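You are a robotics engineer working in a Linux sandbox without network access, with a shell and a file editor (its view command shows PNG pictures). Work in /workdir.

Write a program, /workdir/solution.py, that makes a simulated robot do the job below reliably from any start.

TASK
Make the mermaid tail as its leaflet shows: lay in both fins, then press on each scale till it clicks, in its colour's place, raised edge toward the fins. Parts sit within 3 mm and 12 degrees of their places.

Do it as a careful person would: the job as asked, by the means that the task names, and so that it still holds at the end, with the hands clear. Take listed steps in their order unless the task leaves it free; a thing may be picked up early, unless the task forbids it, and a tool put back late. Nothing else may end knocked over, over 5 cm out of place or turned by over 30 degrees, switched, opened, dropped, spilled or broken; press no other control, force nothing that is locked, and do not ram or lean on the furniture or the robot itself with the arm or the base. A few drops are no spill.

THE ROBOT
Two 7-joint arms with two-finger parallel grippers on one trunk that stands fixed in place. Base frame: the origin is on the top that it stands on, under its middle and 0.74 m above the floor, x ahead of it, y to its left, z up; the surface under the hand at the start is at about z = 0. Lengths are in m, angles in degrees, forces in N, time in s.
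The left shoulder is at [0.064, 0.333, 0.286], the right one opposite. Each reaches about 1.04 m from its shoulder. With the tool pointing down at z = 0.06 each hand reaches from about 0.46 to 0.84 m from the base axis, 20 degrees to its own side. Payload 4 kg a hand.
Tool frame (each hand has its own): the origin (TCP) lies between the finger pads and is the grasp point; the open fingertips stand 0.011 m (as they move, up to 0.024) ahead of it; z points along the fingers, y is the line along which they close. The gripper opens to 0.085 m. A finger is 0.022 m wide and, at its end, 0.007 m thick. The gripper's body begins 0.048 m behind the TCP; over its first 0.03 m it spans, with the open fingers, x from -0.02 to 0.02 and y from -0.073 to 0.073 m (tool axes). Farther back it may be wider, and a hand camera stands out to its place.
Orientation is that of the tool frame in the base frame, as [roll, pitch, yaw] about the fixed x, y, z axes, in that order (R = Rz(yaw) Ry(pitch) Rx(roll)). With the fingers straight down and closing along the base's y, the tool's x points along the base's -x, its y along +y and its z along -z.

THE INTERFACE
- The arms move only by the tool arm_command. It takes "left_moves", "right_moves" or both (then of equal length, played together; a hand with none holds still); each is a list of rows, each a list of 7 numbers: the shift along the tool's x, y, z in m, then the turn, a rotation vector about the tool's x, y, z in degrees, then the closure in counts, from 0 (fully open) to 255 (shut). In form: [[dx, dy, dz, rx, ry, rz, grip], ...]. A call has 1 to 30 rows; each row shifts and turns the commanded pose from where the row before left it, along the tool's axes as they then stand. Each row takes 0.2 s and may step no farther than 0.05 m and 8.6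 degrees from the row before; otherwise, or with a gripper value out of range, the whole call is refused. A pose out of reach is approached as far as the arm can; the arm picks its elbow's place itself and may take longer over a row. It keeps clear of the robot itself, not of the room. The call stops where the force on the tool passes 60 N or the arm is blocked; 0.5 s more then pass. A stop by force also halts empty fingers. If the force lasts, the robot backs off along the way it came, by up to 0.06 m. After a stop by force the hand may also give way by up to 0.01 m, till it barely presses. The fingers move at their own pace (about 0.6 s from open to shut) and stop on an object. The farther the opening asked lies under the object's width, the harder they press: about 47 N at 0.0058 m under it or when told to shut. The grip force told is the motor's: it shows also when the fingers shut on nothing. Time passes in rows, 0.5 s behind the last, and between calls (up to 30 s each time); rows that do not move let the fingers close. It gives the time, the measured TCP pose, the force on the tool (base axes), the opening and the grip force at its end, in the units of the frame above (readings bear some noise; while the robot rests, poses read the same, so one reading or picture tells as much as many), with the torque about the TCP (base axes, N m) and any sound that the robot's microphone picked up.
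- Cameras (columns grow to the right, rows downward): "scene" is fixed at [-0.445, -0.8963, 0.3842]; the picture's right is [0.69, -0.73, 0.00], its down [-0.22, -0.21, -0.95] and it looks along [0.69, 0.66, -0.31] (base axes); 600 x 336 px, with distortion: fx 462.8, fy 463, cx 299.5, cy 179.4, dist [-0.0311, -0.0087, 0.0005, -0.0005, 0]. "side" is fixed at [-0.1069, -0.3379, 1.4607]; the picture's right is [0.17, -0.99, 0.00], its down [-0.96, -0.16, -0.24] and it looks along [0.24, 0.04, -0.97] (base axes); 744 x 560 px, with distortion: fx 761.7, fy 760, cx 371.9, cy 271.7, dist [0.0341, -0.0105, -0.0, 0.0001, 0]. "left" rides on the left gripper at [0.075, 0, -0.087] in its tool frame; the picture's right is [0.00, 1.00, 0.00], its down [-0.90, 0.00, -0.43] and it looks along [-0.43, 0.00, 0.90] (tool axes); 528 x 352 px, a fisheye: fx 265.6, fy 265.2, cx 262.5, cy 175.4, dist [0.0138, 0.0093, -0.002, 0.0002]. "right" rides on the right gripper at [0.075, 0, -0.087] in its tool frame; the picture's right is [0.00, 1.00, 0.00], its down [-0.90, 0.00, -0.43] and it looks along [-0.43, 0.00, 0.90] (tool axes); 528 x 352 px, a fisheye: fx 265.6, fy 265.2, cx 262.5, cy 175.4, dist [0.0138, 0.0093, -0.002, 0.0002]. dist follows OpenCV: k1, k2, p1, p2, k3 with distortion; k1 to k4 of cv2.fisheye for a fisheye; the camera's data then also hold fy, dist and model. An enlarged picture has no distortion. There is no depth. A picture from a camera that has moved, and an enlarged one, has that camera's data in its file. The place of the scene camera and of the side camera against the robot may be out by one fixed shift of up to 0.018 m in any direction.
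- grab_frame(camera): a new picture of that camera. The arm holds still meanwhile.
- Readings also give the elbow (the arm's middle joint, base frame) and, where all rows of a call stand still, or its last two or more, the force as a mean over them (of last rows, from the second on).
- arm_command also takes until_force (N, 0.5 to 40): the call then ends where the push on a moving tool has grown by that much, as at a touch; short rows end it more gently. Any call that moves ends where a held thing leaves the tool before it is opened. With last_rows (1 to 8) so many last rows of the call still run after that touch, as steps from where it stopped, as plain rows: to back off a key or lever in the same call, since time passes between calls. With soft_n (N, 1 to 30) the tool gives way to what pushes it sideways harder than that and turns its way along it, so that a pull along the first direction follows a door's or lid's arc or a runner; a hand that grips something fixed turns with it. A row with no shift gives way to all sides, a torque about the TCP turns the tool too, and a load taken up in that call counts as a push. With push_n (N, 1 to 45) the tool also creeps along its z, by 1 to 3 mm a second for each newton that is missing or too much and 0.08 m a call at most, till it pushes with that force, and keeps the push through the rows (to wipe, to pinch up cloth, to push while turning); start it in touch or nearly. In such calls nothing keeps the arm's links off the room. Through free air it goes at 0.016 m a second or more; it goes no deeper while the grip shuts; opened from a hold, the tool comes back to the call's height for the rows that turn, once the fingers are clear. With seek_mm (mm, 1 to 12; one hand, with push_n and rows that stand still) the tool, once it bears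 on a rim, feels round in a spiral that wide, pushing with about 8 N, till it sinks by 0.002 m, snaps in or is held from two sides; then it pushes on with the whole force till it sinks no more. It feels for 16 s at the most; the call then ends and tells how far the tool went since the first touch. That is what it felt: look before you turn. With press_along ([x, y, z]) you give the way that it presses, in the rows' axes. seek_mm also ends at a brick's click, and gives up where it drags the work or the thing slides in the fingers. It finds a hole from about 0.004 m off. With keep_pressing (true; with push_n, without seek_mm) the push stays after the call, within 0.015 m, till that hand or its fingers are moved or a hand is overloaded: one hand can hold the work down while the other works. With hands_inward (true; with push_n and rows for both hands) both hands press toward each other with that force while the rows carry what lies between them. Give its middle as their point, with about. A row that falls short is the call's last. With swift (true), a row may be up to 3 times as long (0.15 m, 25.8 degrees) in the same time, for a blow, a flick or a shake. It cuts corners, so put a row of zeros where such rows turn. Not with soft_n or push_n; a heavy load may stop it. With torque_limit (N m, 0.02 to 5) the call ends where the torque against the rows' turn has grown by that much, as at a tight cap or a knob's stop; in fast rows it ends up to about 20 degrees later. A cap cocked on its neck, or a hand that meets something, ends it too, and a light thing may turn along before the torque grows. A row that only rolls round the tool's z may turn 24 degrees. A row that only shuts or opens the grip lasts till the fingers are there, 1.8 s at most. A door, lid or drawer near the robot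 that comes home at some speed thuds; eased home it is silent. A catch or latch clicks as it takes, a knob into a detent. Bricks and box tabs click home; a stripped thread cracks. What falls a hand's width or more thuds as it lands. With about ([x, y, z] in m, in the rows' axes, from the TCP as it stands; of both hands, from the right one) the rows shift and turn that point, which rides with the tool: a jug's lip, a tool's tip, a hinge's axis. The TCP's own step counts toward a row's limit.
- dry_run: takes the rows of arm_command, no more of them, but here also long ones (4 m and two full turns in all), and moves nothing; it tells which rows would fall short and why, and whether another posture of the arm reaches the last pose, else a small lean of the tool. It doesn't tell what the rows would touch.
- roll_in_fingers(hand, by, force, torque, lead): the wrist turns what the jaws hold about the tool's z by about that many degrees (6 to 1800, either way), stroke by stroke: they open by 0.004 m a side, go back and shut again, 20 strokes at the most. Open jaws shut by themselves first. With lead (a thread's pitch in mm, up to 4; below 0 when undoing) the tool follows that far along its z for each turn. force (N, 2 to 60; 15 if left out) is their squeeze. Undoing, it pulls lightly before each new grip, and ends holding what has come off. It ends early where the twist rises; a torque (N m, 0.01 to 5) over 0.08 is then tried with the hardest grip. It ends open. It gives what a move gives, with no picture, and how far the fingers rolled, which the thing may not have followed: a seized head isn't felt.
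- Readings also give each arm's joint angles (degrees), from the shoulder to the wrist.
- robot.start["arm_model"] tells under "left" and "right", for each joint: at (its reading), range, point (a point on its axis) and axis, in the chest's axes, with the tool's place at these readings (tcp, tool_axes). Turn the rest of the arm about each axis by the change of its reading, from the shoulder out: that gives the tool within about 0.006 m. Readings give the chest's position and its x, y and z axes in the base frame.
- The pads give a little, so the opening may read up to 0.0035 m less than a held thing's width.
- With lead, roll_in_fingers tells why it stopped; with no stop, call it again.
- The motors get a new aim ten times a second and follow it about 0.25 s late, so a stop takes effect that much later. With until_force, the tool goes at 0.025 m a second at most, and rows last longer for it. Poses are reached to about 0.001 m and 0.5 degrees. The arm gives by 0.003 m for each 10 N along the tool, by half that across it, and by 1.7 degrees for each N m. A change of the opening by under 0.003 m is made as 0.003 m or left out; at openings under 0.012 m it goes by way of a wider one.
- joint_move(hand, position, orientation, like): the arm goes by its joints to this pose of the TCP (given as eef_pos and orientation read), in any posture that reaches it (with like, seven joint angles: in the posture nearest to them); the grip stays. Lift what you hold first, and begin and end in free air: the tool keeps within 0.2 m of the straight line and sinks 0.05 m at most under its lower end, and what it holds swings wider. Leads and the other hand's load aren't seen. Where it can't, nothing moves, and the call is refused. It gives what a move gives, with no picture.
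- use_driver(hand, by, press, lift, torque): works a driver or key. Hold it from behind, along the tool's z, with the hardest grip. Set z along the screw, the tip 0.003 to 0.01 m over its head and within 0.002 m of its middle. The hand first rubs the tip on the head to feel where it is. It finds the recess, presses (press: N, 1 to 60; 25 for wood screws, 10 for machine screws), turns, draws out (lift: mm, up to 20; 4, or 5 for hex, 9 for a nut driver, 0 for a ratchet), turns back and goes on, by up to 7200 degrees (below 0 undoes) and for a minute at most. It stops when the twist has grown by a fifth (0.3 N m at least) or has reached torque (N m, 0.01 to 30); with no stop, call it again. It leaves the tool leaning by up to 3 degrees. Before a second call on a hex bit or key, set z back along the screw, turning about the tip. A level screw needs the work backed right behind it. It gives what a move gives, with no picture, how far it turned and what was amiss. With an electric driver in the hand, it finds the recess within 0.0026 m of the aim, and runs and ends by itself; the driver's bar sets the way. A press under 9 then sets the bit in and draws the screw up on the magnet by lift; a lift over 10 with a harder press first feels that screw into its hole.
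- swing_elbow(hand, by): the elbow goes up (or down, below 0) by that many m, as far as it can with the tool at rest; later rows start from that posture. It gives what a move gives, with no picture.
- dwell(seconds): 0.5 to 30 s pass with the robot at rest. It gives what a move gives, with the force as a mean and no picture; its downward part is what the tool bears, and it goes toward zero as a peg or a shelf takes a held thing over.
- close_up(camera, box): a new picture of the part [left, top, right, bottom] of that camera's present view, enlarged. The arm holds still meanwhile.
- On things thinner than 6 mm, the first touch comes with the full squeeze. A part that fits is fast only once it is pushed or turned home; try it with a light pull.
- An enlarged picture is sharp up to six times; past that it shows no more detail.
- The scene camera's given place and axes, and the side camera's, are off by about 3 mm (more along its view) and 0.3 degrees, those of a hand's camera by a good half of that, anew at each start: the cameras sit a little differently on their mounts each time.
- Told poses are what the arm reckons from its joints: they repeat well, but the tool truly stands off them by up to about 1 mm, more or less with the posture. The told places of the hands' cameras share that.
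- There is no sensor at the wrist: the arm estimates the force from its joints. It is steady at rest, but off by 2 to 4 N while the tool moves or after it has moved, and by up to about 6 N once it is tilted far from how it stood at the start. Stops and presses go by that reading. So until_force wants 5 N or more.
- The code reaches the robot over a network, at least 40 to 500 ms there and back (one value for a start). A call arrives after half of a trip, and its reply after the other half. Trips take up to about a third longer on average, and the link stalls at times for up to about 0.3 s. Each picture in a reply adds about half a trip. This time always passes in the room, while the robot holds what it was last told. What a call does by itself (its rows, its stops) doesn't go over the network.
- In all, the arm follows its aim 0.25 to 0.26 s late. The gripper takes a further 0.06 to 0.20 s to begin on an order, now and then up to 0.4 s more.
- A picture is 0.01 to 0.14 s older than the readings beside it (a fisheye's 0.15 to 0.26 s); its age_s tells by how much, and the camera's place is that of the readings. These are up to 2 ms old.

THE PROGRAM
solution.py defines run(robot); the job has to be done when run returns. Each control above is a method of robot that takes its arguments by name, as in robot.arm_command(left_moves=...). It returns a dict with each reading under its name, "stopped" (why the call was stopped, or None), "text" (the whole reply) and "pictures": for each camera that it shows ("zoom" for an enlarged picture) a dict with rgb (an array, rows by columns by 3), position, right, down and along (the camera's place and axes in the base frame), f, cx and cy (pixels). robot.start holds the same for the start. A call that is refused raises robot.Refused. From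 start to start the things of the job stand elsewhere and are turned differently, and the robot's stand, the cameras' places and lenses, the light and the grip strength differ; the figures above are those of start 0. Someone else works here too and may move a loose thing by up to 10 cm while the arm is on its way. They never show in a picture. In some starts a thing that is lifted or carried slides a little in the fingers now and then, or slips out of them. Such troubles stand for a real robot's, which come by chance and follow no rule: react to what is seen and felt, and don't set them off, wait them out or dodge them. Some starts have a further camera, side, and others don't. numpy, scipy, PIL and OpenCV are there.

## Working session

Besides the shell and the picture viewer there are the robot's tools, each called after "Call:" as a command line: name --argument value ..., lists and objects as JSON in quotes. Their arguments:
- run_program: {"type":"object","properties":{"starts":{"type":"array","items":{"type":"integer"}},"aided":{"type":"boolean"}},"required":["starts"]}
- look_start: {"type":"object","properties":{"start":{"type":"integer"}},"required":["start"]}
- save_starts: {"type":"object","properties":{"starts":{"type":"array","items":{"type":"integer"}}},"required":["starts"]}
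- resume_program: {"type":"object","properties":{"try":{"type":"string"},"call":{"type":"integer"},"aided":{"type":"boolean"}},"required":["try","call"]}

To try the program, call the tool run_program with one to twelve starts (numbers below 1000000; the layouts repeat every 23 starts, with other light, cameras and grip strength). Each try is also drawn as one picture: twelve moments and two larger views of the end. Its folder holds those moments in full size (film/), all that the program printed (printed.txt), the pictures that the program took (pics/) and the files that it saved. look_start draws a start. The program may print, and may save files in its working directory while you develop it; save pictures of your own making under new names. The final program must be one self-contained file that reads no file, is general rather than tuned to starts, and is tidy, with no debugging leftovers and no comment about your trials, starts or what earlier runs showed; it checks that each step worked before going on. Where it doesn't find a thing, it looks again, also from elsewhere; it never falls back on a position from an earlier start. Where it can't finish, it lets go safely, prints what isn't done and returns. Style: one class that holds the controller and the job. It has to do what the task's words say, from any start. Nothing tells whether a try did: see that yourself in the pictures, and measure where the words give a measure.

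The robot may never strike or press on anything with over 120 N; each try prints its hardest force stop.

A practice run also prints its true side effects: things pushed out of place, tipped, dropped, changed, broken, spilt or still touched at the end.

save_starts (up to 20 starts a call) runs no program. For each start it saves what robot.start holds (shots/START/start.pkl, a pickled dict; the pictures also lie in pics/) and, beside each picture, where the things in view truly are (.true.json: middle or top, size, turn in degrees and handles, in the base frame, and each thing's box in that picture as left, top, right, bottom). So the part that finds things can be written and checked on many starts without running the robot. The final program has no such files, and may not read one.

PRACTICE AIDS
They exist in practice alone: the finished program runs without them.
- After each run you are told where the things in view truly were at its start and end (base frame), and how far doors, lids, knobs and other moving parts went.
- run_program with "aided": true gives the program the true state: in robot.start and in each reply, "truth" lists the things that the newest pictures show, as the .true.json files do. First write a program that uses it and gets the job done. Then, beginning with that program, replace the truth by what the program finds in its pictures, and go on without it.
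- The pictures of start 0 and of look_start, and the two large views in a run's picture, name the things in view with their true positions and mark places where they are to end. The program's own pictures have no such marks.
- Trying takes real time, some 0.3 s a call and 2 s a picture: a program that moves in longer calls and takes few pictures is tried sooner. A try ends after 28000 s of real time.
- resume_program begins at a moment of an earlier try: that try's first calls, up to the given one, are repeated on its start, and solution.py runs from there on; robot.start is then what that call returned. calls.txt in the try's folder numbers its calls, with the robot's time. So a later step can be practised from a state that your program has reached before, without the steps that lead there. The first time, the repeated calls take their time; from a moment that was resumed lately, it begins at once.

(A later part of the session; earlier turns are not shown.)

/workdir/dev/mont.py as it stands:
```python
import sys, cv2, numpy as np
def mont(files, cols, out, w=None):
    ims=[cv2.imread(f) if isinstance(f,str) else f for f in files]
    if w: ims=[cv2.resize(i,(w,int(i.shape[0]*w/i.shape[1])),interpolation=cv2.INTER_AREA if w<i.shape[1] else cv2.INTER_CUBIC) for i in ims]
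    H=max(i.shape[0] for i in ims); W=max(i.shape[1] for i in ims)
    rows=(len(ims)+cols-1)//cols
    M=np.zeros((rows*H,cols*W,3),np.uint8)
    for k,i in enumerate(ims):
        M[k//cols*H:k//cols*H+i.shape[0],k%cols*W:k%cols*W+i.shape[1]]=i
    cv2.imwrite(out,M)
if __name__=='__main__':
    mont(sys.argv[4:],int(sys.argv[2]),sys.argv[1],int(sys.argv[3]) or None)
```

View /workdir/dev/m.png

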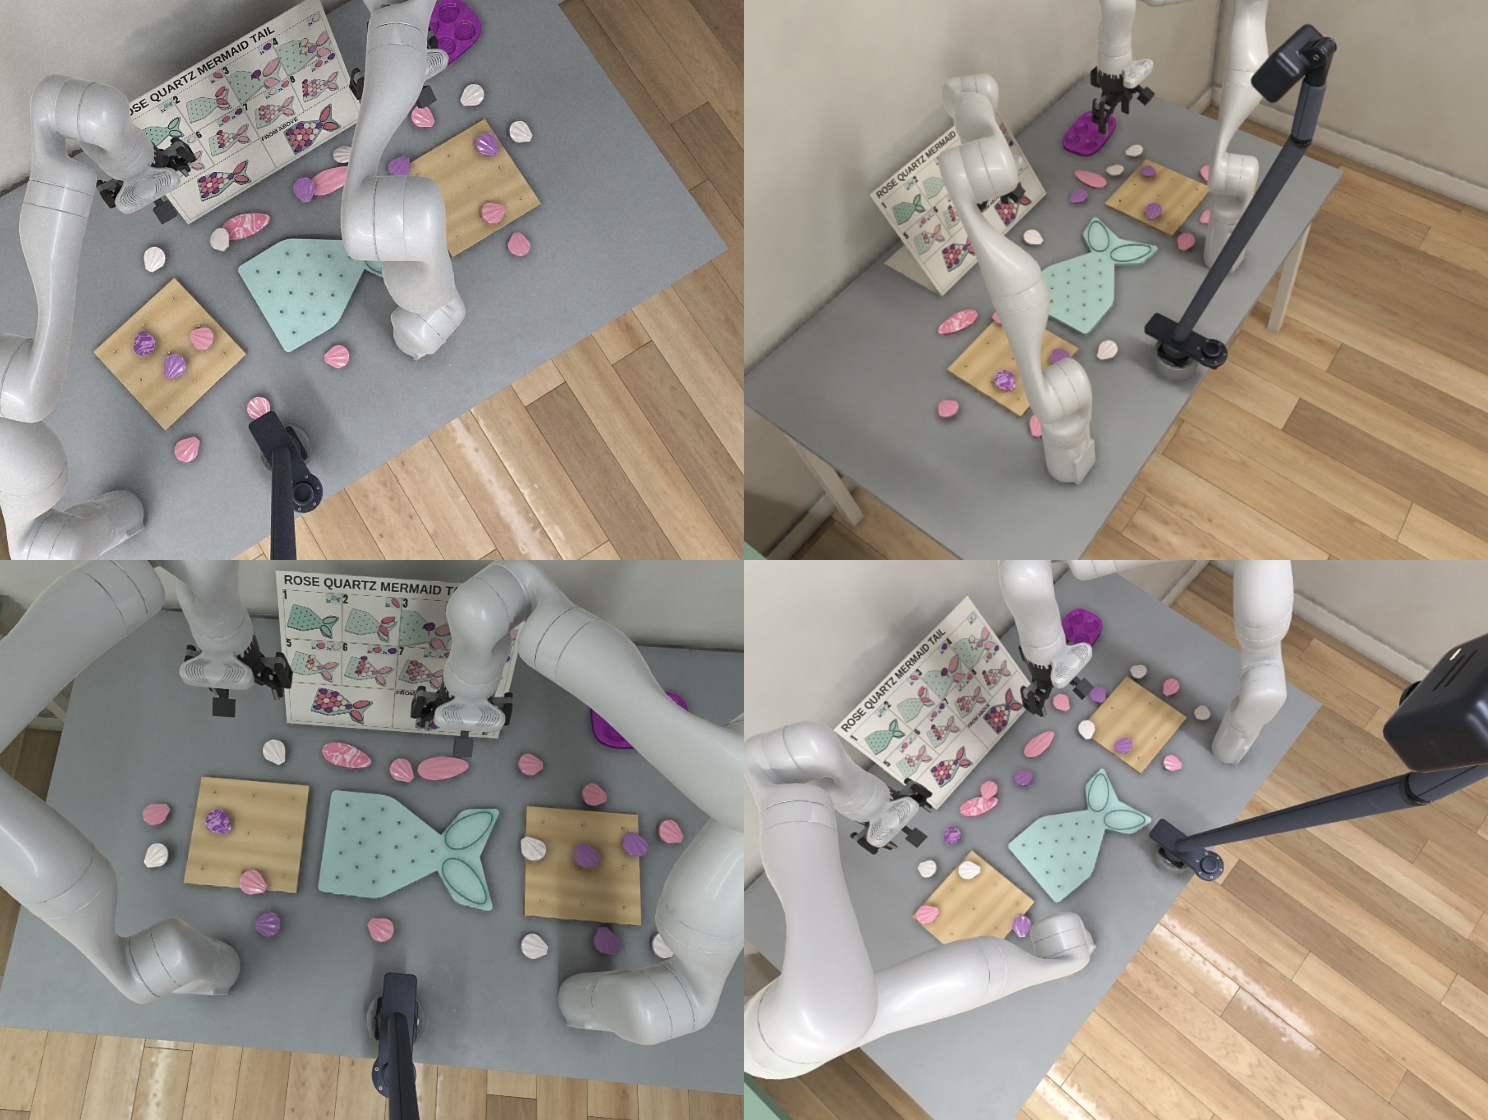

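```bash
cd /workdir && cat > dev/truth.py <<'EOF'
import json,pickle,glob,collections
def truth(s):
    things={}
    for f in glob.glob(f'/workdir/shots/{s}/pics/*.true.json'):
        for t in json.load(open(f))['things']:
            things[(t['name'],tuple(t['centre']))]=t
    return list(things.values())
if __name__=='__main__':
  for s in range(23):
    T=truth(s)
    st=pickle.load(open(f'/workdir/shots/{s}/start.pkl','rb'))
    c=collections.Counter(t['name'] for t in T)
    print(s,dict(c),list(st['pictures']), st['left_eef_pos'], st['right_eef_pos'], st['chest position'])
    for t in T:
        if 'scale' not in t['name']: print('    ',t['name'],t['centre'],t['size'],t['yaw'],t['tilt'],t['foot_top_z'], {k:v for k,v in t.items() if k not in ('name','centre','size','yaw','tilt','foot_top_z','box')})
    print('     tilted', [(t['tilt'],t['centre'][2]) for t in T if 'scale' in t['name'] and t['tilt']>0], set(tuple(t['size']) for t in T if 'scale' in t['name']))
EOF
python3 dev/truth.py
```

```text
0 {'tail form': 1, 'tail fin': 2, 'purple tail scale': 4, 'pink tail scale': 7, 'white tail scale': 2} ['scene', 'right', 'left', 'side'] [0.3735, -0.0471, 0.3465] [0.3597, -0.5142, 0.3378] [-0.0001, 0.0001, 0.2856]
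     tail form [0.305, -0.205, 0.01] [0.326, 0.202, 0.02] -90.0 0 [0.0, 0.02] {}
     tail fin [0.533, 0.116, 0.005] [0.1, 0.047, 0.011] 21.0 0 [0.0, 0.011] {}
     tail fin [0.47, -0.252, 0.005] [0.1, 0.047, 0.011] 57.0 0 [0.0, 0.011] {}
     tilted [(14, 0.011), (3, 0.01), (4, 0.01)] {(0.049, 0.044, 0.019)}
1 {'tail form': 1, 'tail fin': 2, 'purple tail scale': 4, 'pink tail scale': 7, 'white tail scale': 2} ['scene', 'right', 'left', 'side'] [0.4534, -0.0761, 0.3479] [0.41, -0.4818, 0.3419] [-0.0001, -0.0001, 0.2857]
     tail form [0.255, -0.255, 0.01] [0.326, 0.202, 0.02] -90.0 0 [0.0, 0.02] {}
     tail fin [0.421, -0.152, 0.005] [0.1, 0.047, 0.011] -103.0 0 [0.0, 0.011] {}
     tail fin [0.412, -0.346, 0.005] [0.1, 0.047, 0.011] -95.0 0 [0.0, 0.011] {}
     tilted [(6, 0.01), (36, 0.012)] {(0.049, 0.044, 0.019)}
2 {'tail form': 1, 'tail fin': 2, 'purple tail scale': 4, 'pink tail scale': 7, 'white tail scale': 2} ['scene', 'right', 'left', 'side'] [0.4581, 0.0416, 0.2637] [0.3563, -0.2904, 0.3372] [-0.0, 0.0001, 0.2857]
     tail form [0.305, -0.105, 0.01] [0.326, 0.202, 0.02] -90.0 0 [0.0, 0.02] {}
     tail fin [0.48, 0.191, 0.005] [0.1, 0.047, 0.011] 69.0 0 [0.0, 0.011] {}
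     tail fin [0.498, -0.381, 0.005] [0.1, 0.047, 0.011] 2.0 0 [0.0, 0.011] {}
     tilted [(4, 0.022), (5, 0.022)] {(0.049, 0.044, 0.019)}
3 {'tail form': 1, 'tail fin': 2, 'purple tail scale': 4, 'pink tail scale': 7, 'white tail scale': 2} ['scene', 'right', 'left', 'side'] [0.47, 0.2726, 0.2815] [0.457, -0.0531, 0.2432] [0.0001, -0.0, 0.2858]
     tail form [0.305, -0.006, 0.01] [0.326, 0.202, 0.02] -92.0 0 [0.0, 0.02] {}
     tail fin [0.483, 0.132, 0.005] [0.1, 0.047, 0.011] -103.0 0 [0.0, 0.011] {}
     tail fin [0.475, -0.058, 0.005] [0.1, 0.047, 0.011] -78.0 0 [0.0, 0.011] {}
     tilted [] {(0.049, 0.044, 0.019)}
4 {'tail form': 1, 'tail fin': 2, 'purple tail scale': 4, 'pink tail scale': 7, 'white tail scale': 2} ['scene', 'right', 'left', 'side'] [0.4235, 0.3413, 0.2932] [0.374, -0.0386, 0.3129] [0.0001, -0.0001, 0.2858]
     tail form [0.222, 0.104, 0.01] [0.326, 0.202, 0.02] -100.0 0 [0.0, 0.02] {}
     tail fin [0.477, 0.211, 0.005] [0.1, 0.047, 0.011] -124.0 0 [0.0, 0.011] {}
     tail fin [0.469, -0.021, 0.005] [0.1, 0.047, 0.011] -98.0 0 [0.0, 0.011] {}
     tilted [(9, 0.011), (18, 0.011), (19, 0.012), (15, 0.011)] {(0.049, 0.044, 0.019)}
5 {'tail form': 1, 'tail fin': 2, 'purple tail scale': 4, 'pink tail scale': 7, 'white tail scale': 2} ['scene', 'right', 'left', 'side'] [0.5433, -0.0057, 0.2824] [0.4247, -0.4607, 0.3175] [0.0002, 0.0, 0.2856]
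     tail form [0.314, -0.194, 0.01] [0.326, 0.202, 0.02] -89.0 0 [0.0, 0.02] {}
     tail fin [0.477, -0.173, 0.005] [0.1, 0.047, 0.011] -87.0 0 [0.0, 0.011] {}
     tail fin [0.46, -0.296, 0.005] [0.1, 0.047, 0.011] -89.0 0 [0.0, 0.011] {}
     tilted [(4, 0.01), (6, 0.02), (6, 0.01)] {(0.049, 0.044, 0.019)}
6 {'tail form': 1, 'tail fin': 2, 'purple tail scale': 4, 'pink tail scale': 7, 'white tail scale': 2} ['scene', 'right', 'left', 'side'] [0.5177, 0.5364, 0.2728] [0.3743, 0.0325, 0.3254] [0.0, 0.0, 0.2859]
     tail form [0.287, 0.167, 0.01] [0.326, 0.202, 0.02] -88.0 0 [0.0, 0.02] {}
     tail fin [0.585, 0.396, 0.005] [0.1, 0.047, 0.011] -19.0 0 [0.0, 0.011] {}
     tail fin [0.488, -0.01, 0.005] [0.1, 0.047, 0.011] -105.0 0 [0.0, 0.011] {}
     tilted [(27, 0.012), (21, 0.012)] {(0.049, 0.044, 0.019)}
7 {'tail form': 1, 'tail fin': 2, 'purple tail scale': 4, 'pink tail scale': 7, 'white tail scale': 2} ['scene', 'right', 'left', 'side'] [0.4305, 0.161, 0.2451] [0.4015, -0.2242, 0.2842] [-0.0001, -0.0001, 0.2858]
     tail form [0.305, -0.005, 0.01] [0.326, 0.202, 0.02] -90.0 0 [0.0, 0.02] {}
     tail fin [0.467, 0.137, 0.005] [0.1, 0.047, 0.011] -69.0 0 [0.0, 0.011] {}
     tail fin [0.459, -0.171, 0.005] [0.1, 0.047, 0.011] -91.0 0 [0.0, 0.011] {}
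     tilted [(18, 0.011), (3, 0.01), (15, 0.011), (2, 0.022)] {(0.049, 0.044, 0.019)}
8 {'tail form': 1, 'tail fin': 2, 'purple tail scale': 4, 'pink tail scale': 7, 'white tail scale': 2} ['scene', 'right', 'left', 'side'] [0.4352, 0.1487, 0.3447] [0.432, -0.157, 0.3059] [-0.0001, -0.0001, 0.2856]
     tail form [0.314, -0.013, 0.01] [0.326, 0.202, 0.02] -89.0 0 [0.0, 0.02] {}
     tail fin [0.483, 0.126, 0.005] [0.1, 0.047, 0.011] -95.0 0 [0.0, 0.011] {}
     tail fin [0.476, -0.053, 0.005] [0.1, 0.047, 0.011] -97.0 0 [0.0, 0.011] {}
     tilted [(38, 0.012), (9, 0.019)] {(0.049, 0.044, 0.019)}
9 {'tail form': 1, 'tail fin': 2, 'purple tail scale': 4, 'pink tail scale': 7, 'white tail scale': 2} ['scene', 'right', 'left', 'side'] [0.5006, 0.211, 0.2968] [0.4373, -0.1434, 0.3189] [0.0001, 0.0001, 0.2858]
     tail form [0.265, -0.026, 0.01] [0.326, 0.202, 0.02] -93.0 0 [0.0, 0.02] {}
     tail fin [0.465, 0.13, 0.005] [0.1, 0.047, 0.011] -90.0 0 [0.0, 0.011] {}
     tail fin [0.483, -0.443, 0.005] [0.1, 0.047, 0.011] 71.0 0 [0.0, 0.011] {}
     tilted [(38, 0.012), (15, 0.011), (15, 0.011), (7, 0.01)] {(0.049, 0.044, 0.019)}
10 {'tail form': 1, 'tail fin': 2, 'purple tail scale': 4, 'pink tail scale': 7, 'white tail scale': 2} ['scene', 'right', 'left', 'side'] [0.4491, 0.1001, 0.2964] [0.4698, -0.2737, 0.3286] [0.0001, 0.0001, 0.286]
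     tail form [0.305, -0.005, 0.01] [0.326, 0.202, 0.02] -90.0 0 [0.0, 0.02] {}
     tail fin [0.495, 0.089, 0.005] [0.1, 0.047, 0.011] -115.0 0 [0.0, 0.011] {}
     tail fin [0.506, -0.04, 0.005] [0.1, 0.047, 0.011] 85.0 0 [0.0, 0.011] {}
     tilted [(38, 0.012), (32, 0.012), (18, 0.011)] {(0.049, 0.044, 0.019)}
11 {'tail form': 1, 'tail fin': 2, 'purple tail scale': 4, 'pink tail scale': 7, 'white tail scale': 2} ['scene', 'right', 'left', 'side'] [0.4535, -0.0767, 0.3482] [0.4123, -0.4725, 0.3092] [-0.0, 0.0002, 0.2858]
     tail form [0.305, -0.205, 0.01] [0.326, 0.202, 0.02] -90.0 0 [0.0, 0.02] {}
     tail fin [0.533, 0.099, 0.005] [0.1, 0.047, 0.011] 57.0 0 [0.0, 0.011] {}
     tail fin [0.466, -0.188, 0.005] [0.1, 0.047, 0.011] -102.0 0 [0.0, 0.011] {}
     tilted [(15, 0.011)] {(0.049, 0.044, 0.019)}
12 {'tail form': 1, 'tail fin': 2, 'purple tail scale': 4, 'pink tail scale': 7, 'white tail scale': 2} ['scene', 'right', 'left', 'side'] [0.5394, -0.0682, 0.3027] [0.376, -0.4941, 0.3227] [0.0001, -0.0, 0.2858]
     tail form [0.307, -0.177, 0.01] [0.326, 0.202, 0.02] -91.0 0 [0.0, 0.02] {}
     tail fin [0.464, -0.153, 0.005] [0.1, 0.047, 0.011] -95.0 0 [0.0, 0.011] {}
     tail fin [0.459, -0.3, 0.005] [0.1, 0.047, 0.011] 99.0 0 [0.0, 0.011] {}
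     tilted [(1, 0.01), (10, 0.011)] {(0.049, 0.044, 0.019)}
13 {'tail form': 1, 'tail fin': 2, 'purple tail scale': 4, 'pink tail scale': 7, 'white tail scale': 2} ['scene', 'right', 'left', 'side'] [0.5249, 0.2935, 0.2461] [0.4504, -0.094, 0.292] [-0.0, 0.0001, 0.2856]
     tail form [0.305, -0.005, 0.01] [0.326, 0.202, 0.02] -90.0 0 [0.0, 0.02] {}
     tail fin [0.502, 0.075, 0.005] [0.1, 0.047, 0.011] -96.0 0 [0.0, 0.011] {}
     tail fin [0.582, -0.225, 0.005] [0.1, 0.047, 0.011] -110.0 0 [0.0, 0.011] {}
     tilted [(1, 0.022), (21, 0.012), (50, 0.016)] {(0.049, 0.044, 0.019)}
14 {'tail form': 1, 'tail fin': 2, 'purple tail scale': 4, 'pink tail scale': 7, 'white tail scale': 2} ['scene', 'right', 'left', 'side'] [0.5058, 0.3705, 0.3055] [0.3713, -0.0616, 0.3055] [-0.0, 0.0, 0.2858]
     tail form [0.259, 0.102, 0.01] [0.326, 0.202, 0.02] -91.0 0 [0.0, 0.02] {}
     tail fin [0.48, 0.258, 0.005] [0.1, 0.047, 0.011] -83.0 0 [0.0, 0.011] {}
     tail fin [0.44, 0.052, 0.005] [0.1, 0.047, 0.011] -69.0 0 [0.0, 0.011] {}
     tilted [(3, 0.02), (19, 0.011), (3, 0.02), (13, 0.011)] {(0.049, 0.044, 0.019)}
15 {'tail form': 1, 'tail fin': 2, 'purple tail scale': 4, 'pink tail scale': 7, 'white tail scale': 2} ['scene', 'right', 'left', 'side'] [0.4551, 0.067, 0.2766] [0.4658, -0.4429, 0.2558] [-0.0002, 0.0, 0.2858]
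     tail form [0.301, -0.119, 0.01] [0.326, 0.202, 0.02] -90.0 0 [0.0, 0.02] {}
     tail fin [0.482, -0.123, 0.005] [0.1, 0.047, 0.011] -116.0 0 [0.0, 0.011] {}
     tail fin [0.499, -0.249, 0.005] [0.1, 0.047, 0.011] -101.0 0 [0.0, 0.011] {}
     tilted [(3, 0.022), (19, 0.011)] {(0.049, 0.044, 0.019)}
16 {'tail form': 1, 'tail fin': 2, 'purple tail scale': 4, 'pink tail scale': 7, 'white tail scale': 2} ['scene', 'right', 'left', 'side'] [0.4016, 0.2236, 0.3164] [0.4343, -0.1502, 0.2595] [0.0, 0.0002, 0.2859]
     tail form [0.305, -0.005, 0.01] [0.326, 0.202, 0.02] -90.0 0 [0.0, 0.02] {}
     tail fin [0.471, 0.088, 0.005] [0.1, 0.047, 0.011] 94.0 0 [0.0, 0.011] {}
     tail fin [0.472, -0.189, 0.005] [0.1, 0.047, 0.011] 81.0 0 [0.0, 0.011] {}
     tilted [(1, 0.022)] {(0.049, 0.044, 0.019)}
17 {'tail form': 1, 'tail fin': 2, 'purple tail scale': 4, 'pink tail scale': 7, 'white tail scale': 2} ['scene', 'right', 'left', 'side'] [0.3558, 0.2914, 0.3448] [0.375, -0.0337, 0.2792] [0.0, 0.0, 0.2858]
     tail form [0.305, 0.095, 0.01] [0.326, 0.202, 0.02] -90.0 0 [0.0, 0.02] {}
     tail fin [0.476, 0.293, 0.005] [0.1, 0.047, 0.011] -98.0 0 [0.0, 0.011] {}
     tail fin [0.461, -0.018, 0.005] [0.1, 0.047, 0.011] -81.0 0 [0.0, 0.011] {}
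     tilted [(38, 0.012)] {(0.049, 0.044, 0.019)}
18 {'tail form': 1, 'tail fin': 2, 'purple tail scale': 4, 'pink tail scale': 7, 'white tail scale': 2} ['scene', 'right', 'left', 'side'] [0.4752, 0.4002, 0.2579] [0.3669, -0.0829, 0.3331] [0.0001, -0.0, 0.2858]
     tail form [0.206, 0.093, 0.01] [0.326, 0.202, 0.02] -95.0 0 [0.0, 0.02] {}
     tail fin [0.472, 0.243, 0.005] [0.1, 0.047, 0.011] -111.0 0 [0.0, 0.011] {}
     tail fin [0.417, 0.057, 0.005] [0.1, 0.047, 0.011] 132.0 0 [0.0, 0.011] {}
     tilted [] {(0.049, 0.044, 0.019)}
19 {'tail form': 1, 'tail fin': 2, 'purple tail scale': 4, 'pink tail scale': 7, 'white tail scale': 2} ['scene', 'right', 'left', 'side'] [0.4456, 0.4062, 0.2485] [0.4548, -0.0692, 0.2431] [-0.0001, 0.0, 0.2857]
     tail form [0.268, 0.096, 0.01] [0.326, 0.202, 0.02] -99.0 0 [0.0, 0.02] {}
     tail fin [0.474, 0.225, 0.005] [0.1, 0.047, 0.011] -95.0 0 [0.0, 0.011] {}
     tail fin [0.455, -0.135, 0.005] [0.1, 0.047, 0.011] -81.0 0 [0.0, 0.011] {}
     tilted [(6, 0.019), (38, 0.012)] {(0.049, 0.044, 0.019)}
20 {'tail form': 1, 'tail fin': 2, 'purple tail scale': 4, 'pink tail scale': 7, 'white tail scale': 2} ['scene', 'right', 'left', 'side'] [0.451, 0.0904, 0.3183] [0.4647, -0.2816, 0.3291] [-0.0001, -0.0001, 0.2858]
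     tail form [0.234, -0.084, 0.01] [0.326, 0.202, 0.02] 84.0 0 [0.0, 0.02] {}
     tail fin [0.453, -0.026, 0.005] [0.1, 0.047, 0.011] 151.0 0 [0.0, 0.011] {}
     tail fin [0.466, -0.373, 0.005] [0.1, 0.047, 0.011] 86.0 0 [0.0, 0.011] {}
     tilted [(40, 0.012)] {(0.049, 0.044, 0.019)}
21 {'tail form': 1, 'tail fin': 2, 'purple tail scale': 4, 'pink tail scale': 7, 'white tail scale': 2} ['scene', 'right', 'left', 'side'] [0.458, 0.0416, 0.243] [0.455, -0.4309, 0.253] [-0.0001, 0.0002, 0.2857]
     tail form [0.305, -0.105, 0.01] [0.326, 0.202, 0.02] -90.0 0 [0.0, 0.02] {}
     tail fin [0.473, -0.002, 0.005] [0.1, 0.047, 0.011] -113.0 0 [0.0, 0.011] {}
     tail fin [0.456, -0.178, 0.005] [0.1, 0.047, 0.011] 103.0 0 [0.0, 0.011] {}
     tilted [(22, 0.012)] {(0.049, 0.044, 0.019)}
22 {'tail form': 1, 'tail fin': 2, 'purple tail scale': 4, 'pink tail scale': 7, 'white tail scale': 2} ['scene', 'right', 'left', 'side'] [0.5434, -0.0014, 0.3313] [0.4764, -0.5826, 0.2729] [-0.0001, 0.0, 0.2858]
     tail form [0.305, -0.205, 0.01] [0.326, 0.202, 0.02] -90.0 0 [0.0, 0.02] {}
     tail fin [0.465, -0.177, 0.005] [0.1, 0.047, 0.011] 74.0 0 [0.0, 0.011] {}
     tail fin [0.469, -0.469, 0.005] [0.1, 0.047, 0.011] 123.0 0 [0.0, 0.011] {}
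     tilted [(6, 0.01), (4, 0.01)] {(0.049, 0.044, 0.019)}
```

Call:
look_start --start 3

```text
t: 0.0
left_eef_pos: [0.47, 0.2726, 0.2815]
left_orientation: [179.9, 0.0, 180.0]
left_ft_force: [0.0, 0.0, 0.0]
left_ft_torque: [0.0, 0.0, 0.0]
left_width: 0.0852
left_finger_force: 0.2
left_joint angles: [-32.1, 26.7, -59.9, 91.1, 23.6, 76.1, 149.0]
left_elbow: [0.2109, 0.4348, 0.664]
right_eef_pos: [0.457, -0.0531, 0.2432]
right_orientation: [-180.0, 0.1, 179.9]
right_ft_force: [0.0, 0.0, 0.0]
right_ft_torque: [0.0, 0.0, 0.0]
right_width: 0.0852
right_finger_force: 0.1
right_joint angles: [21.3, 28.5, -21.4, 83.0, 10.7, 70.4, 136.0]
right_elbow: [0.2471, -0.2628, 0.657]
chest position: [0.0001, -0.0, 0.2858]
chest axes: [[1.0, -0.0004, 0.0], [0.0004, 1.0, 0.0], [0.0, 0.0, 1.0]]
pictures: runs/003_start3/pics/000_scene.png, runs/003_start3/pics/000_right.png, runs/003_start3/pics/000_left.png, runs/003_start3/pics/000_side.png
```

View /workdir/runs/003_start3/pics/000_side.png

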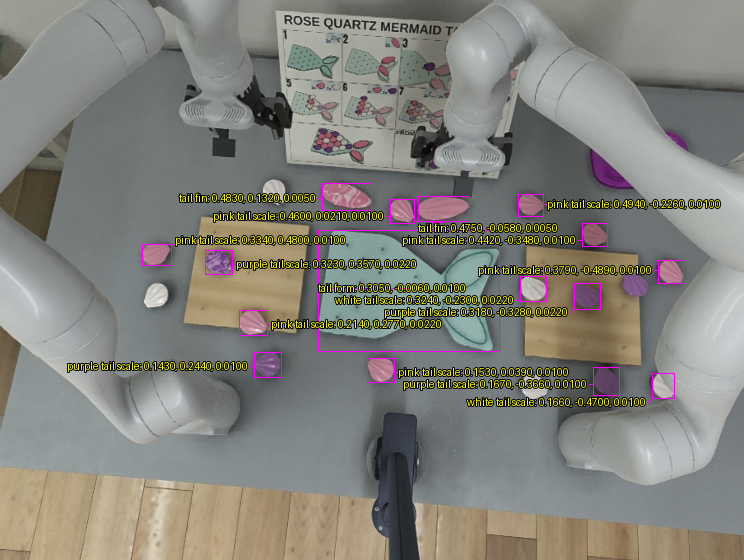

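```bash
cd /workdir && python3 dev/mont.py dev/m.png 3 0 shots/{3,4,5,6,7,8,9,13,20}/pics/000_left.png
```

```text
(no output)
```

View /workdir/dev/m.png

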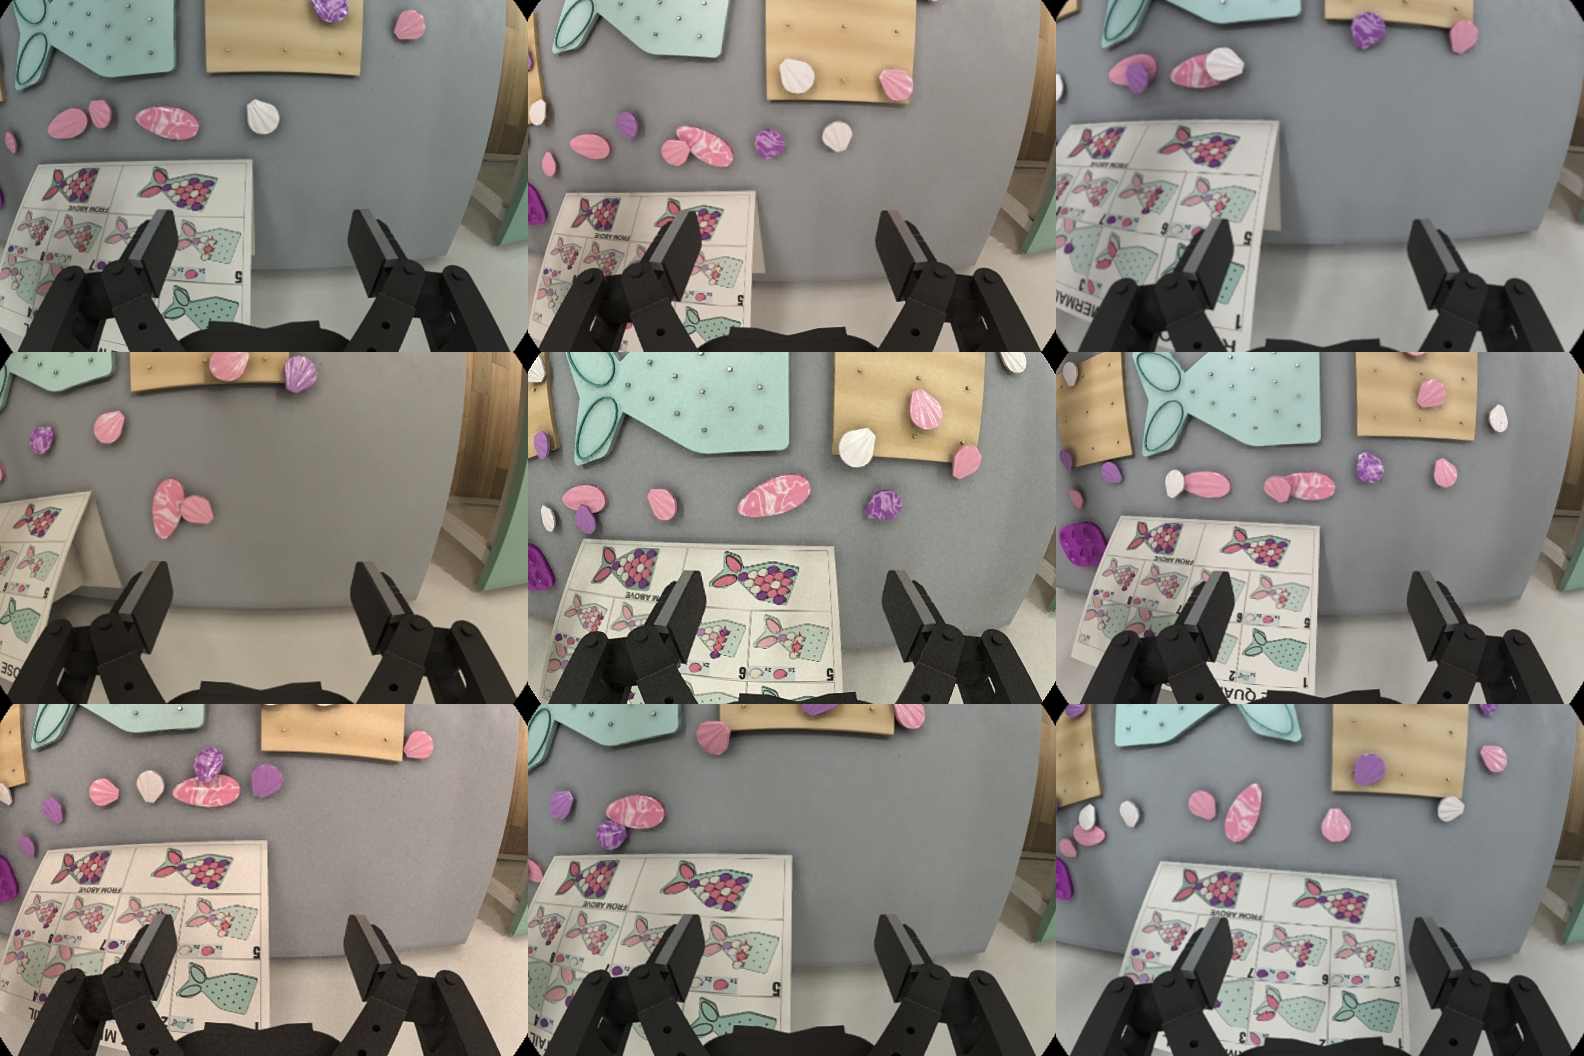

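```bash
cd /workdir && cat > dev/base.py <<'EOF'
import numpy as np, cv2, pickle, time, os
from scipy.spatial.transform import Rotation as Rot
def Rdown(yaw=0.0, pitch=0.0):
    # yaw 0: camera on the robot's side; pitch>0 leans the fingers ahead
    return Rot.from_euler('z',yaw,degrees=True).as_matrix()@Rot.from_euler('y',-pitch,degrees=True).as_matrix()@np.diag([-1.,1,-1])
class B:
    def __init__(s,robot):
        s.r=robot; s.last=robot.start; s.grip={'left':0,'right':0}; s.n=0
    def pose(s,h):
        return np.array(s.last[h+'_eef_pos']), Rot.from_euler('xyz',s.last[h+'_orientation'],degrees=True).as_matrix()
    def rows(s,h,p1,R1,step=0.045,ang=8.0,start=None,grip=None):
        p0,R0=start or s.pose(h)
        rv=Rot.from_matrix(R0.T@R1).as_rotvec()
        n=max(1,int(np.ceil(max(np.linalg.norm(np.array(p1)-p0)/step,np.degrees(np.linalg.norm(rv))/ang))))
        out=[]; g=s.grip[h] if grip is None else grip
        for i in range(n):
            R=R0@Rot.from_rotvec(rv*i/n).as_matrix()
            out.append([*(R.T@(np.array(p1)-p0)/n),*np.degrees(rv/n),g])
        return [[float(x) for x in r] for r in out]
    def cmd(s,h,rows,**k):
        s.last=s.r.arm_command(**{h+'_moves':rows},**k); s.grip[h]=rows[-1][6]
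        return s.last
    def move(s,h,p,R,step=0.045,v=True,**k):
        rows=s.rows(h,p,R,step)
        for i in range(0,len(rows),30):
            r=s.cmd(h,rows[i:i+30],**k)
            if r['stopped']: break
        q,Q=s.pose(h)
        if v: print('move',h,np.round(p,4),'err',np.round((q-p)*1000,1),np.round(np.degrees(Rot.from_matrix(R.T@Q).as_rotvec()),2),'stop',r['stopped'],'t',r['t'],'F',r[h+'_ft_force'],'w',r[h+'_width'],list(r['pictures']))
        return r
    def save(s,name,obj):
        pickle.dump(obj,open(name+'.pkl','wb'))
EOF
cat > dev/e1.py <<'EOF'
def run(robot):
    b=B(robot)
    print(len(robot.start['truth']) if 'truth' in robot.start else None, os.getcwd(), [x for x in dir(robot) if not x.startswith('_')])
    if 'truth' in robot.start: print(robot.start['truth'])
    r=b.move('right',[0.40,-0.40,0.30],Rdown())
    print(r['text'])
    r=b.move('left',[0.45,0.02,0.28],Rdown(0,25))
    r=robot.grab_frame(camera='left'); print(r['text'])
    r=robot.close_up(camera='left',box=[130,0,400,200]); print(r['text'], {k:(v if k!='rgb' else v.shape) for k,v in r['pictures']['zoom'].items()})
    r=robot.close_up(camera='side',box=[270,0,520,190]); print(r['text'], {k:(v if k!='rgb' else v.shape) for k,v in r['pictures']['zoom'].items()})
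    r=b.move('left',[0.42,0.02,0.22],Rdown(0,10))
    r=robot.grab_frame(camera='left')
    r=b.move('left',[0.30,0.02,0.15],Rdown(0,0))
    r=robot.grab_frame(camera='left')
    r=robot.close_up(camera='left',box=[130,0,400,200])
    r=b.move('left',[0.33,0.0,0.20],Rdown(0,-25))
    r=robot.grab_frame(camera='left')
    r=b.move('left',[0.33,0.36,0.20],Rdown(0,0))
    r=b.move('left',[0.33,0.36,0.08],Rdown(0,0))
    r=robot.grab_frame(camera='left')
    r=robot.close_up(camera='left',box=[180,60,350,220])
    r=b.move('left',[0.334,0.48,0.05],Rdown(0,0))
    r=robot.close_up(camera='left',box=[180,100,350,260])
    r=robot.close_up(camera='scene',box=[200,100,400,250])
EOF
cat dev/base.py dev/e1.py > solution.py
```

```text
(no output)
```

Call:
run_program --starts '[3]' --aided true

```text
start 3: the program ran to its end; ended at 19 s after 19 calls; force stops 0; side effects: none; picture: runs/004_start3/film.png
truly, at the start (base frame, m): tail form middle [0.305, -0.006, 0.01], turned -92.0 degrees; tail fin middle [0.483, 0.132, 0.005], turned -103.0 degrees; tail fin middle [0.475, -0.058, 0.005], turned -78.0 degrees; purple tail scale middle [0.323, 0.357, 0.022], turned 55.0 degrees; pink tail scale middle [0.442, -0.348, 0.01], turned 85.0 degrees; pink tail scale middle [0.153, 0.039, 0.01], turned -121.0 degrees; purple tail scale middle [0.143, 0.244, 0.01], turned -90.0 degrees; pink tail scale middle [0.494, -0.226, 0.01], turned 97.0 degrees; white tail scale middle [0.324, -0.23, 0.022], turned -141.0 degrees; pink tail scale middle [0.379, -0.489, 0.01], turned 66.0 degrees; purple tail scale middle [0.167, -0.366, 0.01], turned -169.0 degrees; pink tail scale middle [0.214, 0.277, 0.022], turned 70.0 degrees; pink tail scale middle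 [0.334, 0.48, 0.01], turned 133.0 degrees; purple tail scale middle [0.318, -0.328, 0.022], turned -150.0 degrees; white tail scale middle [0.166, -0.47, 0.01], turned 69.0 degrees; pink tail scale middle [0.46, 0.021, 0.01], turned 54.0 degrees
truly, at the end (base frame, m): tail form middle [0.305, -0.006, 0.01], turned -92.0 degrees; tail fin middle [0.483, 0.132, 0.005], turned -103.0 degrees; tail fin middle [0.475, -0.058, 0.005], turned -78.0 degrees; purple tail scale middle [0.365, 0.3, 0.022], turned 48.0 degrees; pink tail scale middle [0.442, -0.348, 0.01], turned 85.0 degrees; pink tail scale middle [0.153, 0.039, 0.01], turned -121.0 degrees; purple tail scale middle [0.143, 0.244, 0.01], turned -90.0 degrees; pink tail scale middle [0.494, -0.226, 0.01], turned 97.0 degrees; white tail scale middle [0.324, -0.23, 0.022], turned -141.0 degrees; pink tail scale middle [0.379, -0.489, 0.01], turned 66.0 degrees; purple tail scale middle [0.167, -0.366, 0.01], turned -169.0 degrees; pink tail scale middle [0.214, 0.277, 0.022], turned 70.0 degrees; pink tail scale middle [0.334, 0.48, 0.01], turned 133.0 degrees; purple tail scale middle [0.318, -0.328, 0.022], turned -150.0 degrees; white tail scale middle [0.166, -0.47, 0.01], turned 69.0 degrees; pink tail scale middle [0.46, 0.021, 0.01], turned 54.0 degrees
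: [0.049, 0.044, 0.019], 'yaw': 69.0, 'tilt': 0, 'foot_top_z': [0.0, 0.019]}, {'name': 'pink tail scale', 'centre': [0.46, 0.021, 0.01], 'size': [0.049, 0.044, 0.019], 'yaw': 54.0, 'tilt': 0, 'foot_top_z': [0.0, 0.019]}]
move right [ 0.4 -0.4  0.3] err [ 0.4 -0.4  0.2] [-0.1 -0.2  0.1] stop None t 2.8 F [0.4, 0.7, -0.2] w 0.0852 []
t: 2.8
left_eef_pos: [0.47, 0.2726, 0.2814]
left_orientation: [179.9, -0.1, 180.0]
left_ft_force: [-0.4, 0.5, 0.4]
left_ft_torque: [-0.1, -0.08, -0.04]
left_width: 0.0852
left_finger_force: 0.1
left_joint angles: [-32.1, 26.7, -59.9, 91.1, 23.6, 76.1, 149.0]
left_elbow: [0.212, 0.4349, 0.6638]
right_eef_pos: [0.4004, -0.4004, 0.3002]
right_orientation: [179.9, 0.2, 179.9]
right_ft_force: [0.4, 0.7, -0.2]
right_ft_torque: [0.02, 0.0, -0.13]
right_width: 0.0852
right_finger_force: 0.1
right_joint angles: [-64.8, 15.6, -66.1, 99.6, 14.7, 74.2, 175.4]
right_elbow: [0.0969, -0.4311, 0.6931]
right joints allow a turn about the tool's z of: [360.0, -50.0]
chest position: [0.0001, -0.0, 0.2858]
chest axes: [[1.0, 0.0, 0.0], [0.0, 1.0, 0.0], [0.0, 0.0, 1.0]]
move left [0.45 0.02 0.28] err [0.4 1.2 0. ] [-0.14  0.   -0.09] stop None t 5.5 F [-0.4, 1.9, -1.1] w 0.0852 []
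taken
1.51 times; it has an f, cx and cy of its own {'position': array([0.3461, 0.0202, 0.3286]), 'right': array([-0.0014,  1.    ,  0.0017]), 'down': array([ 6.359e-01, -4.000e-04,  7.718e-01]), 'along': array([ 0.7718,  0.0022, -0.6359]), 'f': 401.4, 'cx': 257.8, 'cy': 415.8, 'age_s': 0.197, 'rgb': (528, 528, 3)}
2.98 times; it has an f, cx and cy of its own {'position': array([0.0471, 0.0388, 1.127 ]), 'right': array([ 0.0863, -0.9963,  0.    ]), 'down': array([-0.9634, -0.0834, -0.2549]), 'along': array([ 0.254,  0.022, -0.967]), 'f': 1819.5, 'cx': 303.4, 'cy': 807.4, 'age_s': 0.103, 'rgb': (564, 744, 3)}
move left [0.42 0.02 0.22] err [-1.  -1.1 -0.9] [0.35 0.1  0.3 ] stop None t 8.1 F [0.4, 0.2, 0.8] w 0.0852 []
move left [0.3  0.02 0.15] err [0.1 0.1 0.5] [-0.  -0.2  0. ] stop None t 9.8 F [1.6, 0.7, 0.2] w 0.0852 []
move left [0.33 0.   0.2 ] err [ 0.5 -0.   0. ] [ 0.14 -0.   -0.09] stop None t 11.8 F [1.3, 1.4, -0.5] w 0.0852 []
move left [0.33 0.36 0.2 ] err [-0.3 -0.3  1.2] [-0.2 -0.2 -0.1] stop None t 14.6 F [0.9, 0.8, 0.3] w 0.0852 []
move left [0.33 0.36 0.08] err [-0.7  0.2 -0.4] [-0.1  0.4  0.3] stop None t 16.1 F [1.4, 1.3, -0.5] w 0.0852 []
move left [0.334 0.48  0.05 ] err [ 0.1 -0.6  0.3] [-0.1 -0.1 -0.2] stop None t 18.6 F [1.7, 0.7, -0.1] w 0.0852 []
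```

```bash
cd /workdir && ls -R runs/004_start3; cat runs/004_start3/calls.txt; head -c 1500 runs/004_start3/printed.txt
```

```text
runs/004_start3:
calls.txt
film
film.png
pics
printed.txt
solution.py

runs/004_start3/film:
00_0s.png
01_0s.png
02_6s.png
03_6s.png
04_6s.png
05_12s.png
06_12s.png
07_19s.png
08_19s.png
09_19s.png
10_19s.png
11_19s.png

runs/004_start3/pics:
000_left.json
000_left.png
000_right.json
000_right.png
000_scene.json
000_scene.png
000_side.json
000_side.png
004_left.json
004_left.png
005_zoom.json
005_zoom.png
006_zoom.json
006_zoom.png
008_left.json
008_left.png
010_left.json
010_left.png
011_zoom.json
011_zoom.png
014_left.json
014_left.png
017_left.json
017_left.png
018_zoom.json
018_zoom.png
021_zoom.json
021_zoom.png
022_zoom.json
022_zoom.png
1 2.8 s arm_command
2 5.5 s arm_command
3 5.7 s grab_frame
4 6.0 s close_up
5 6.2 s close_up
6 8.1 s arm_command
7 8.2 s grab_frame
8 9.8 s arm_command
9 10.0 s grab_frame
10 10.2 s close_up
11 11.8 s arm_command
12 11.9 s grab_frame
13 14.6 s arm_command
14 16.1 s arm_command
15 16.2 s grab_frame
16 16.5 s close_up
17 18.6 s arm_command
18 18.7 s close_up
19 19.0 s close_up
16 /workdir/runs/004_start3 ['Refused', 'start']
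[{'name': 'tail form', 'centre': [0.305, -0.006, 0.01], 'size': [0.326, 0.202, 0.02], 'yaw': -92.0, 'tilt': 0, 'foot_top_z': [0.0, 0.02]}, {'name': 'tail fin', 'centre': [0.483, 0.132, 0.005], 'size': [0.1, 0.047, 0.011], 'yaw': -103.0, 'tilt': 0, 'foot_top_z': [0.0, 0.011]}, {'name': 'tail fin', 'centre': [0.475, -0.058, 0.005], 'size': [0.1, 0.047, 0.011], 'yaw': -78.0, 'tilt': 0, 'foot_top_z': [0.0, 0.011]}, {'name': 'purple tail scale', 'centre': [0.323, 0.357, 0.022], 'size': [0.049, 0.044, 0.019], 'yaw': 55.0, 'tilt': 0, 'foot_top_z': [0.012, 0.031]}, {'name': 'pink tail scale', 'centre': [0.442, -0.348, 0.01], 'size': [0.049, 0.044, 0.019], 'yaw': 85.0, 'tilt': 0, 'foot_top_z': [0.0, 0.019]}, {'name': 'pink tail scale', 'centre': [0.153, 0.039, 0.01], 'size': [0.049, 0.044, 0.019], 'yaw': -121.0, 'tilt': 0, 'foot_top_z': [0.0, 0.019]}, {'name': 'purple tail scale', 'centre': [0.143, 0.244, 0.01], 'size': [0.049, 0.044, 0.019], 'yaw': -90.0, 'tilt': 0, 'foot_top_z': [0.0, 0.019]}, {'name': 'pink tail scale', 'centre': [0.494, -0.226, 0.01], 'size': [0.049, 0.044, 0.019], 'yaw': 97.0, 'tilt': 0, 'foot_top_z': [0.0, 0.019]}, {'name': 'white tail scale', 'centre': [0.324, -0.23, 0.022], 'size': [0.049, 0.044, 0.019], 'yaw': -141.0, 'tilt': 0, 'foot_top_z': [0.012, 0.031]}, {'name': 'pink tail scale', 'centre': [0.379, -0.489, 0.01], 'size': [0.049, 0.044, 0.019], 'yaw': 66.0, 'tilt': 0, 'foot_top_z': [0.0, 0.019]}, {'name': 
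```

```bash
cd /workdir && python3 dev/mont.py dev/m.png 3 0 runs/004_start3/pics/{004_left,008_left,010_left,014_left,017_left,005_zoom,011_zoom,018_zoom,021_zoom}.png
```

```text
(no output)
```

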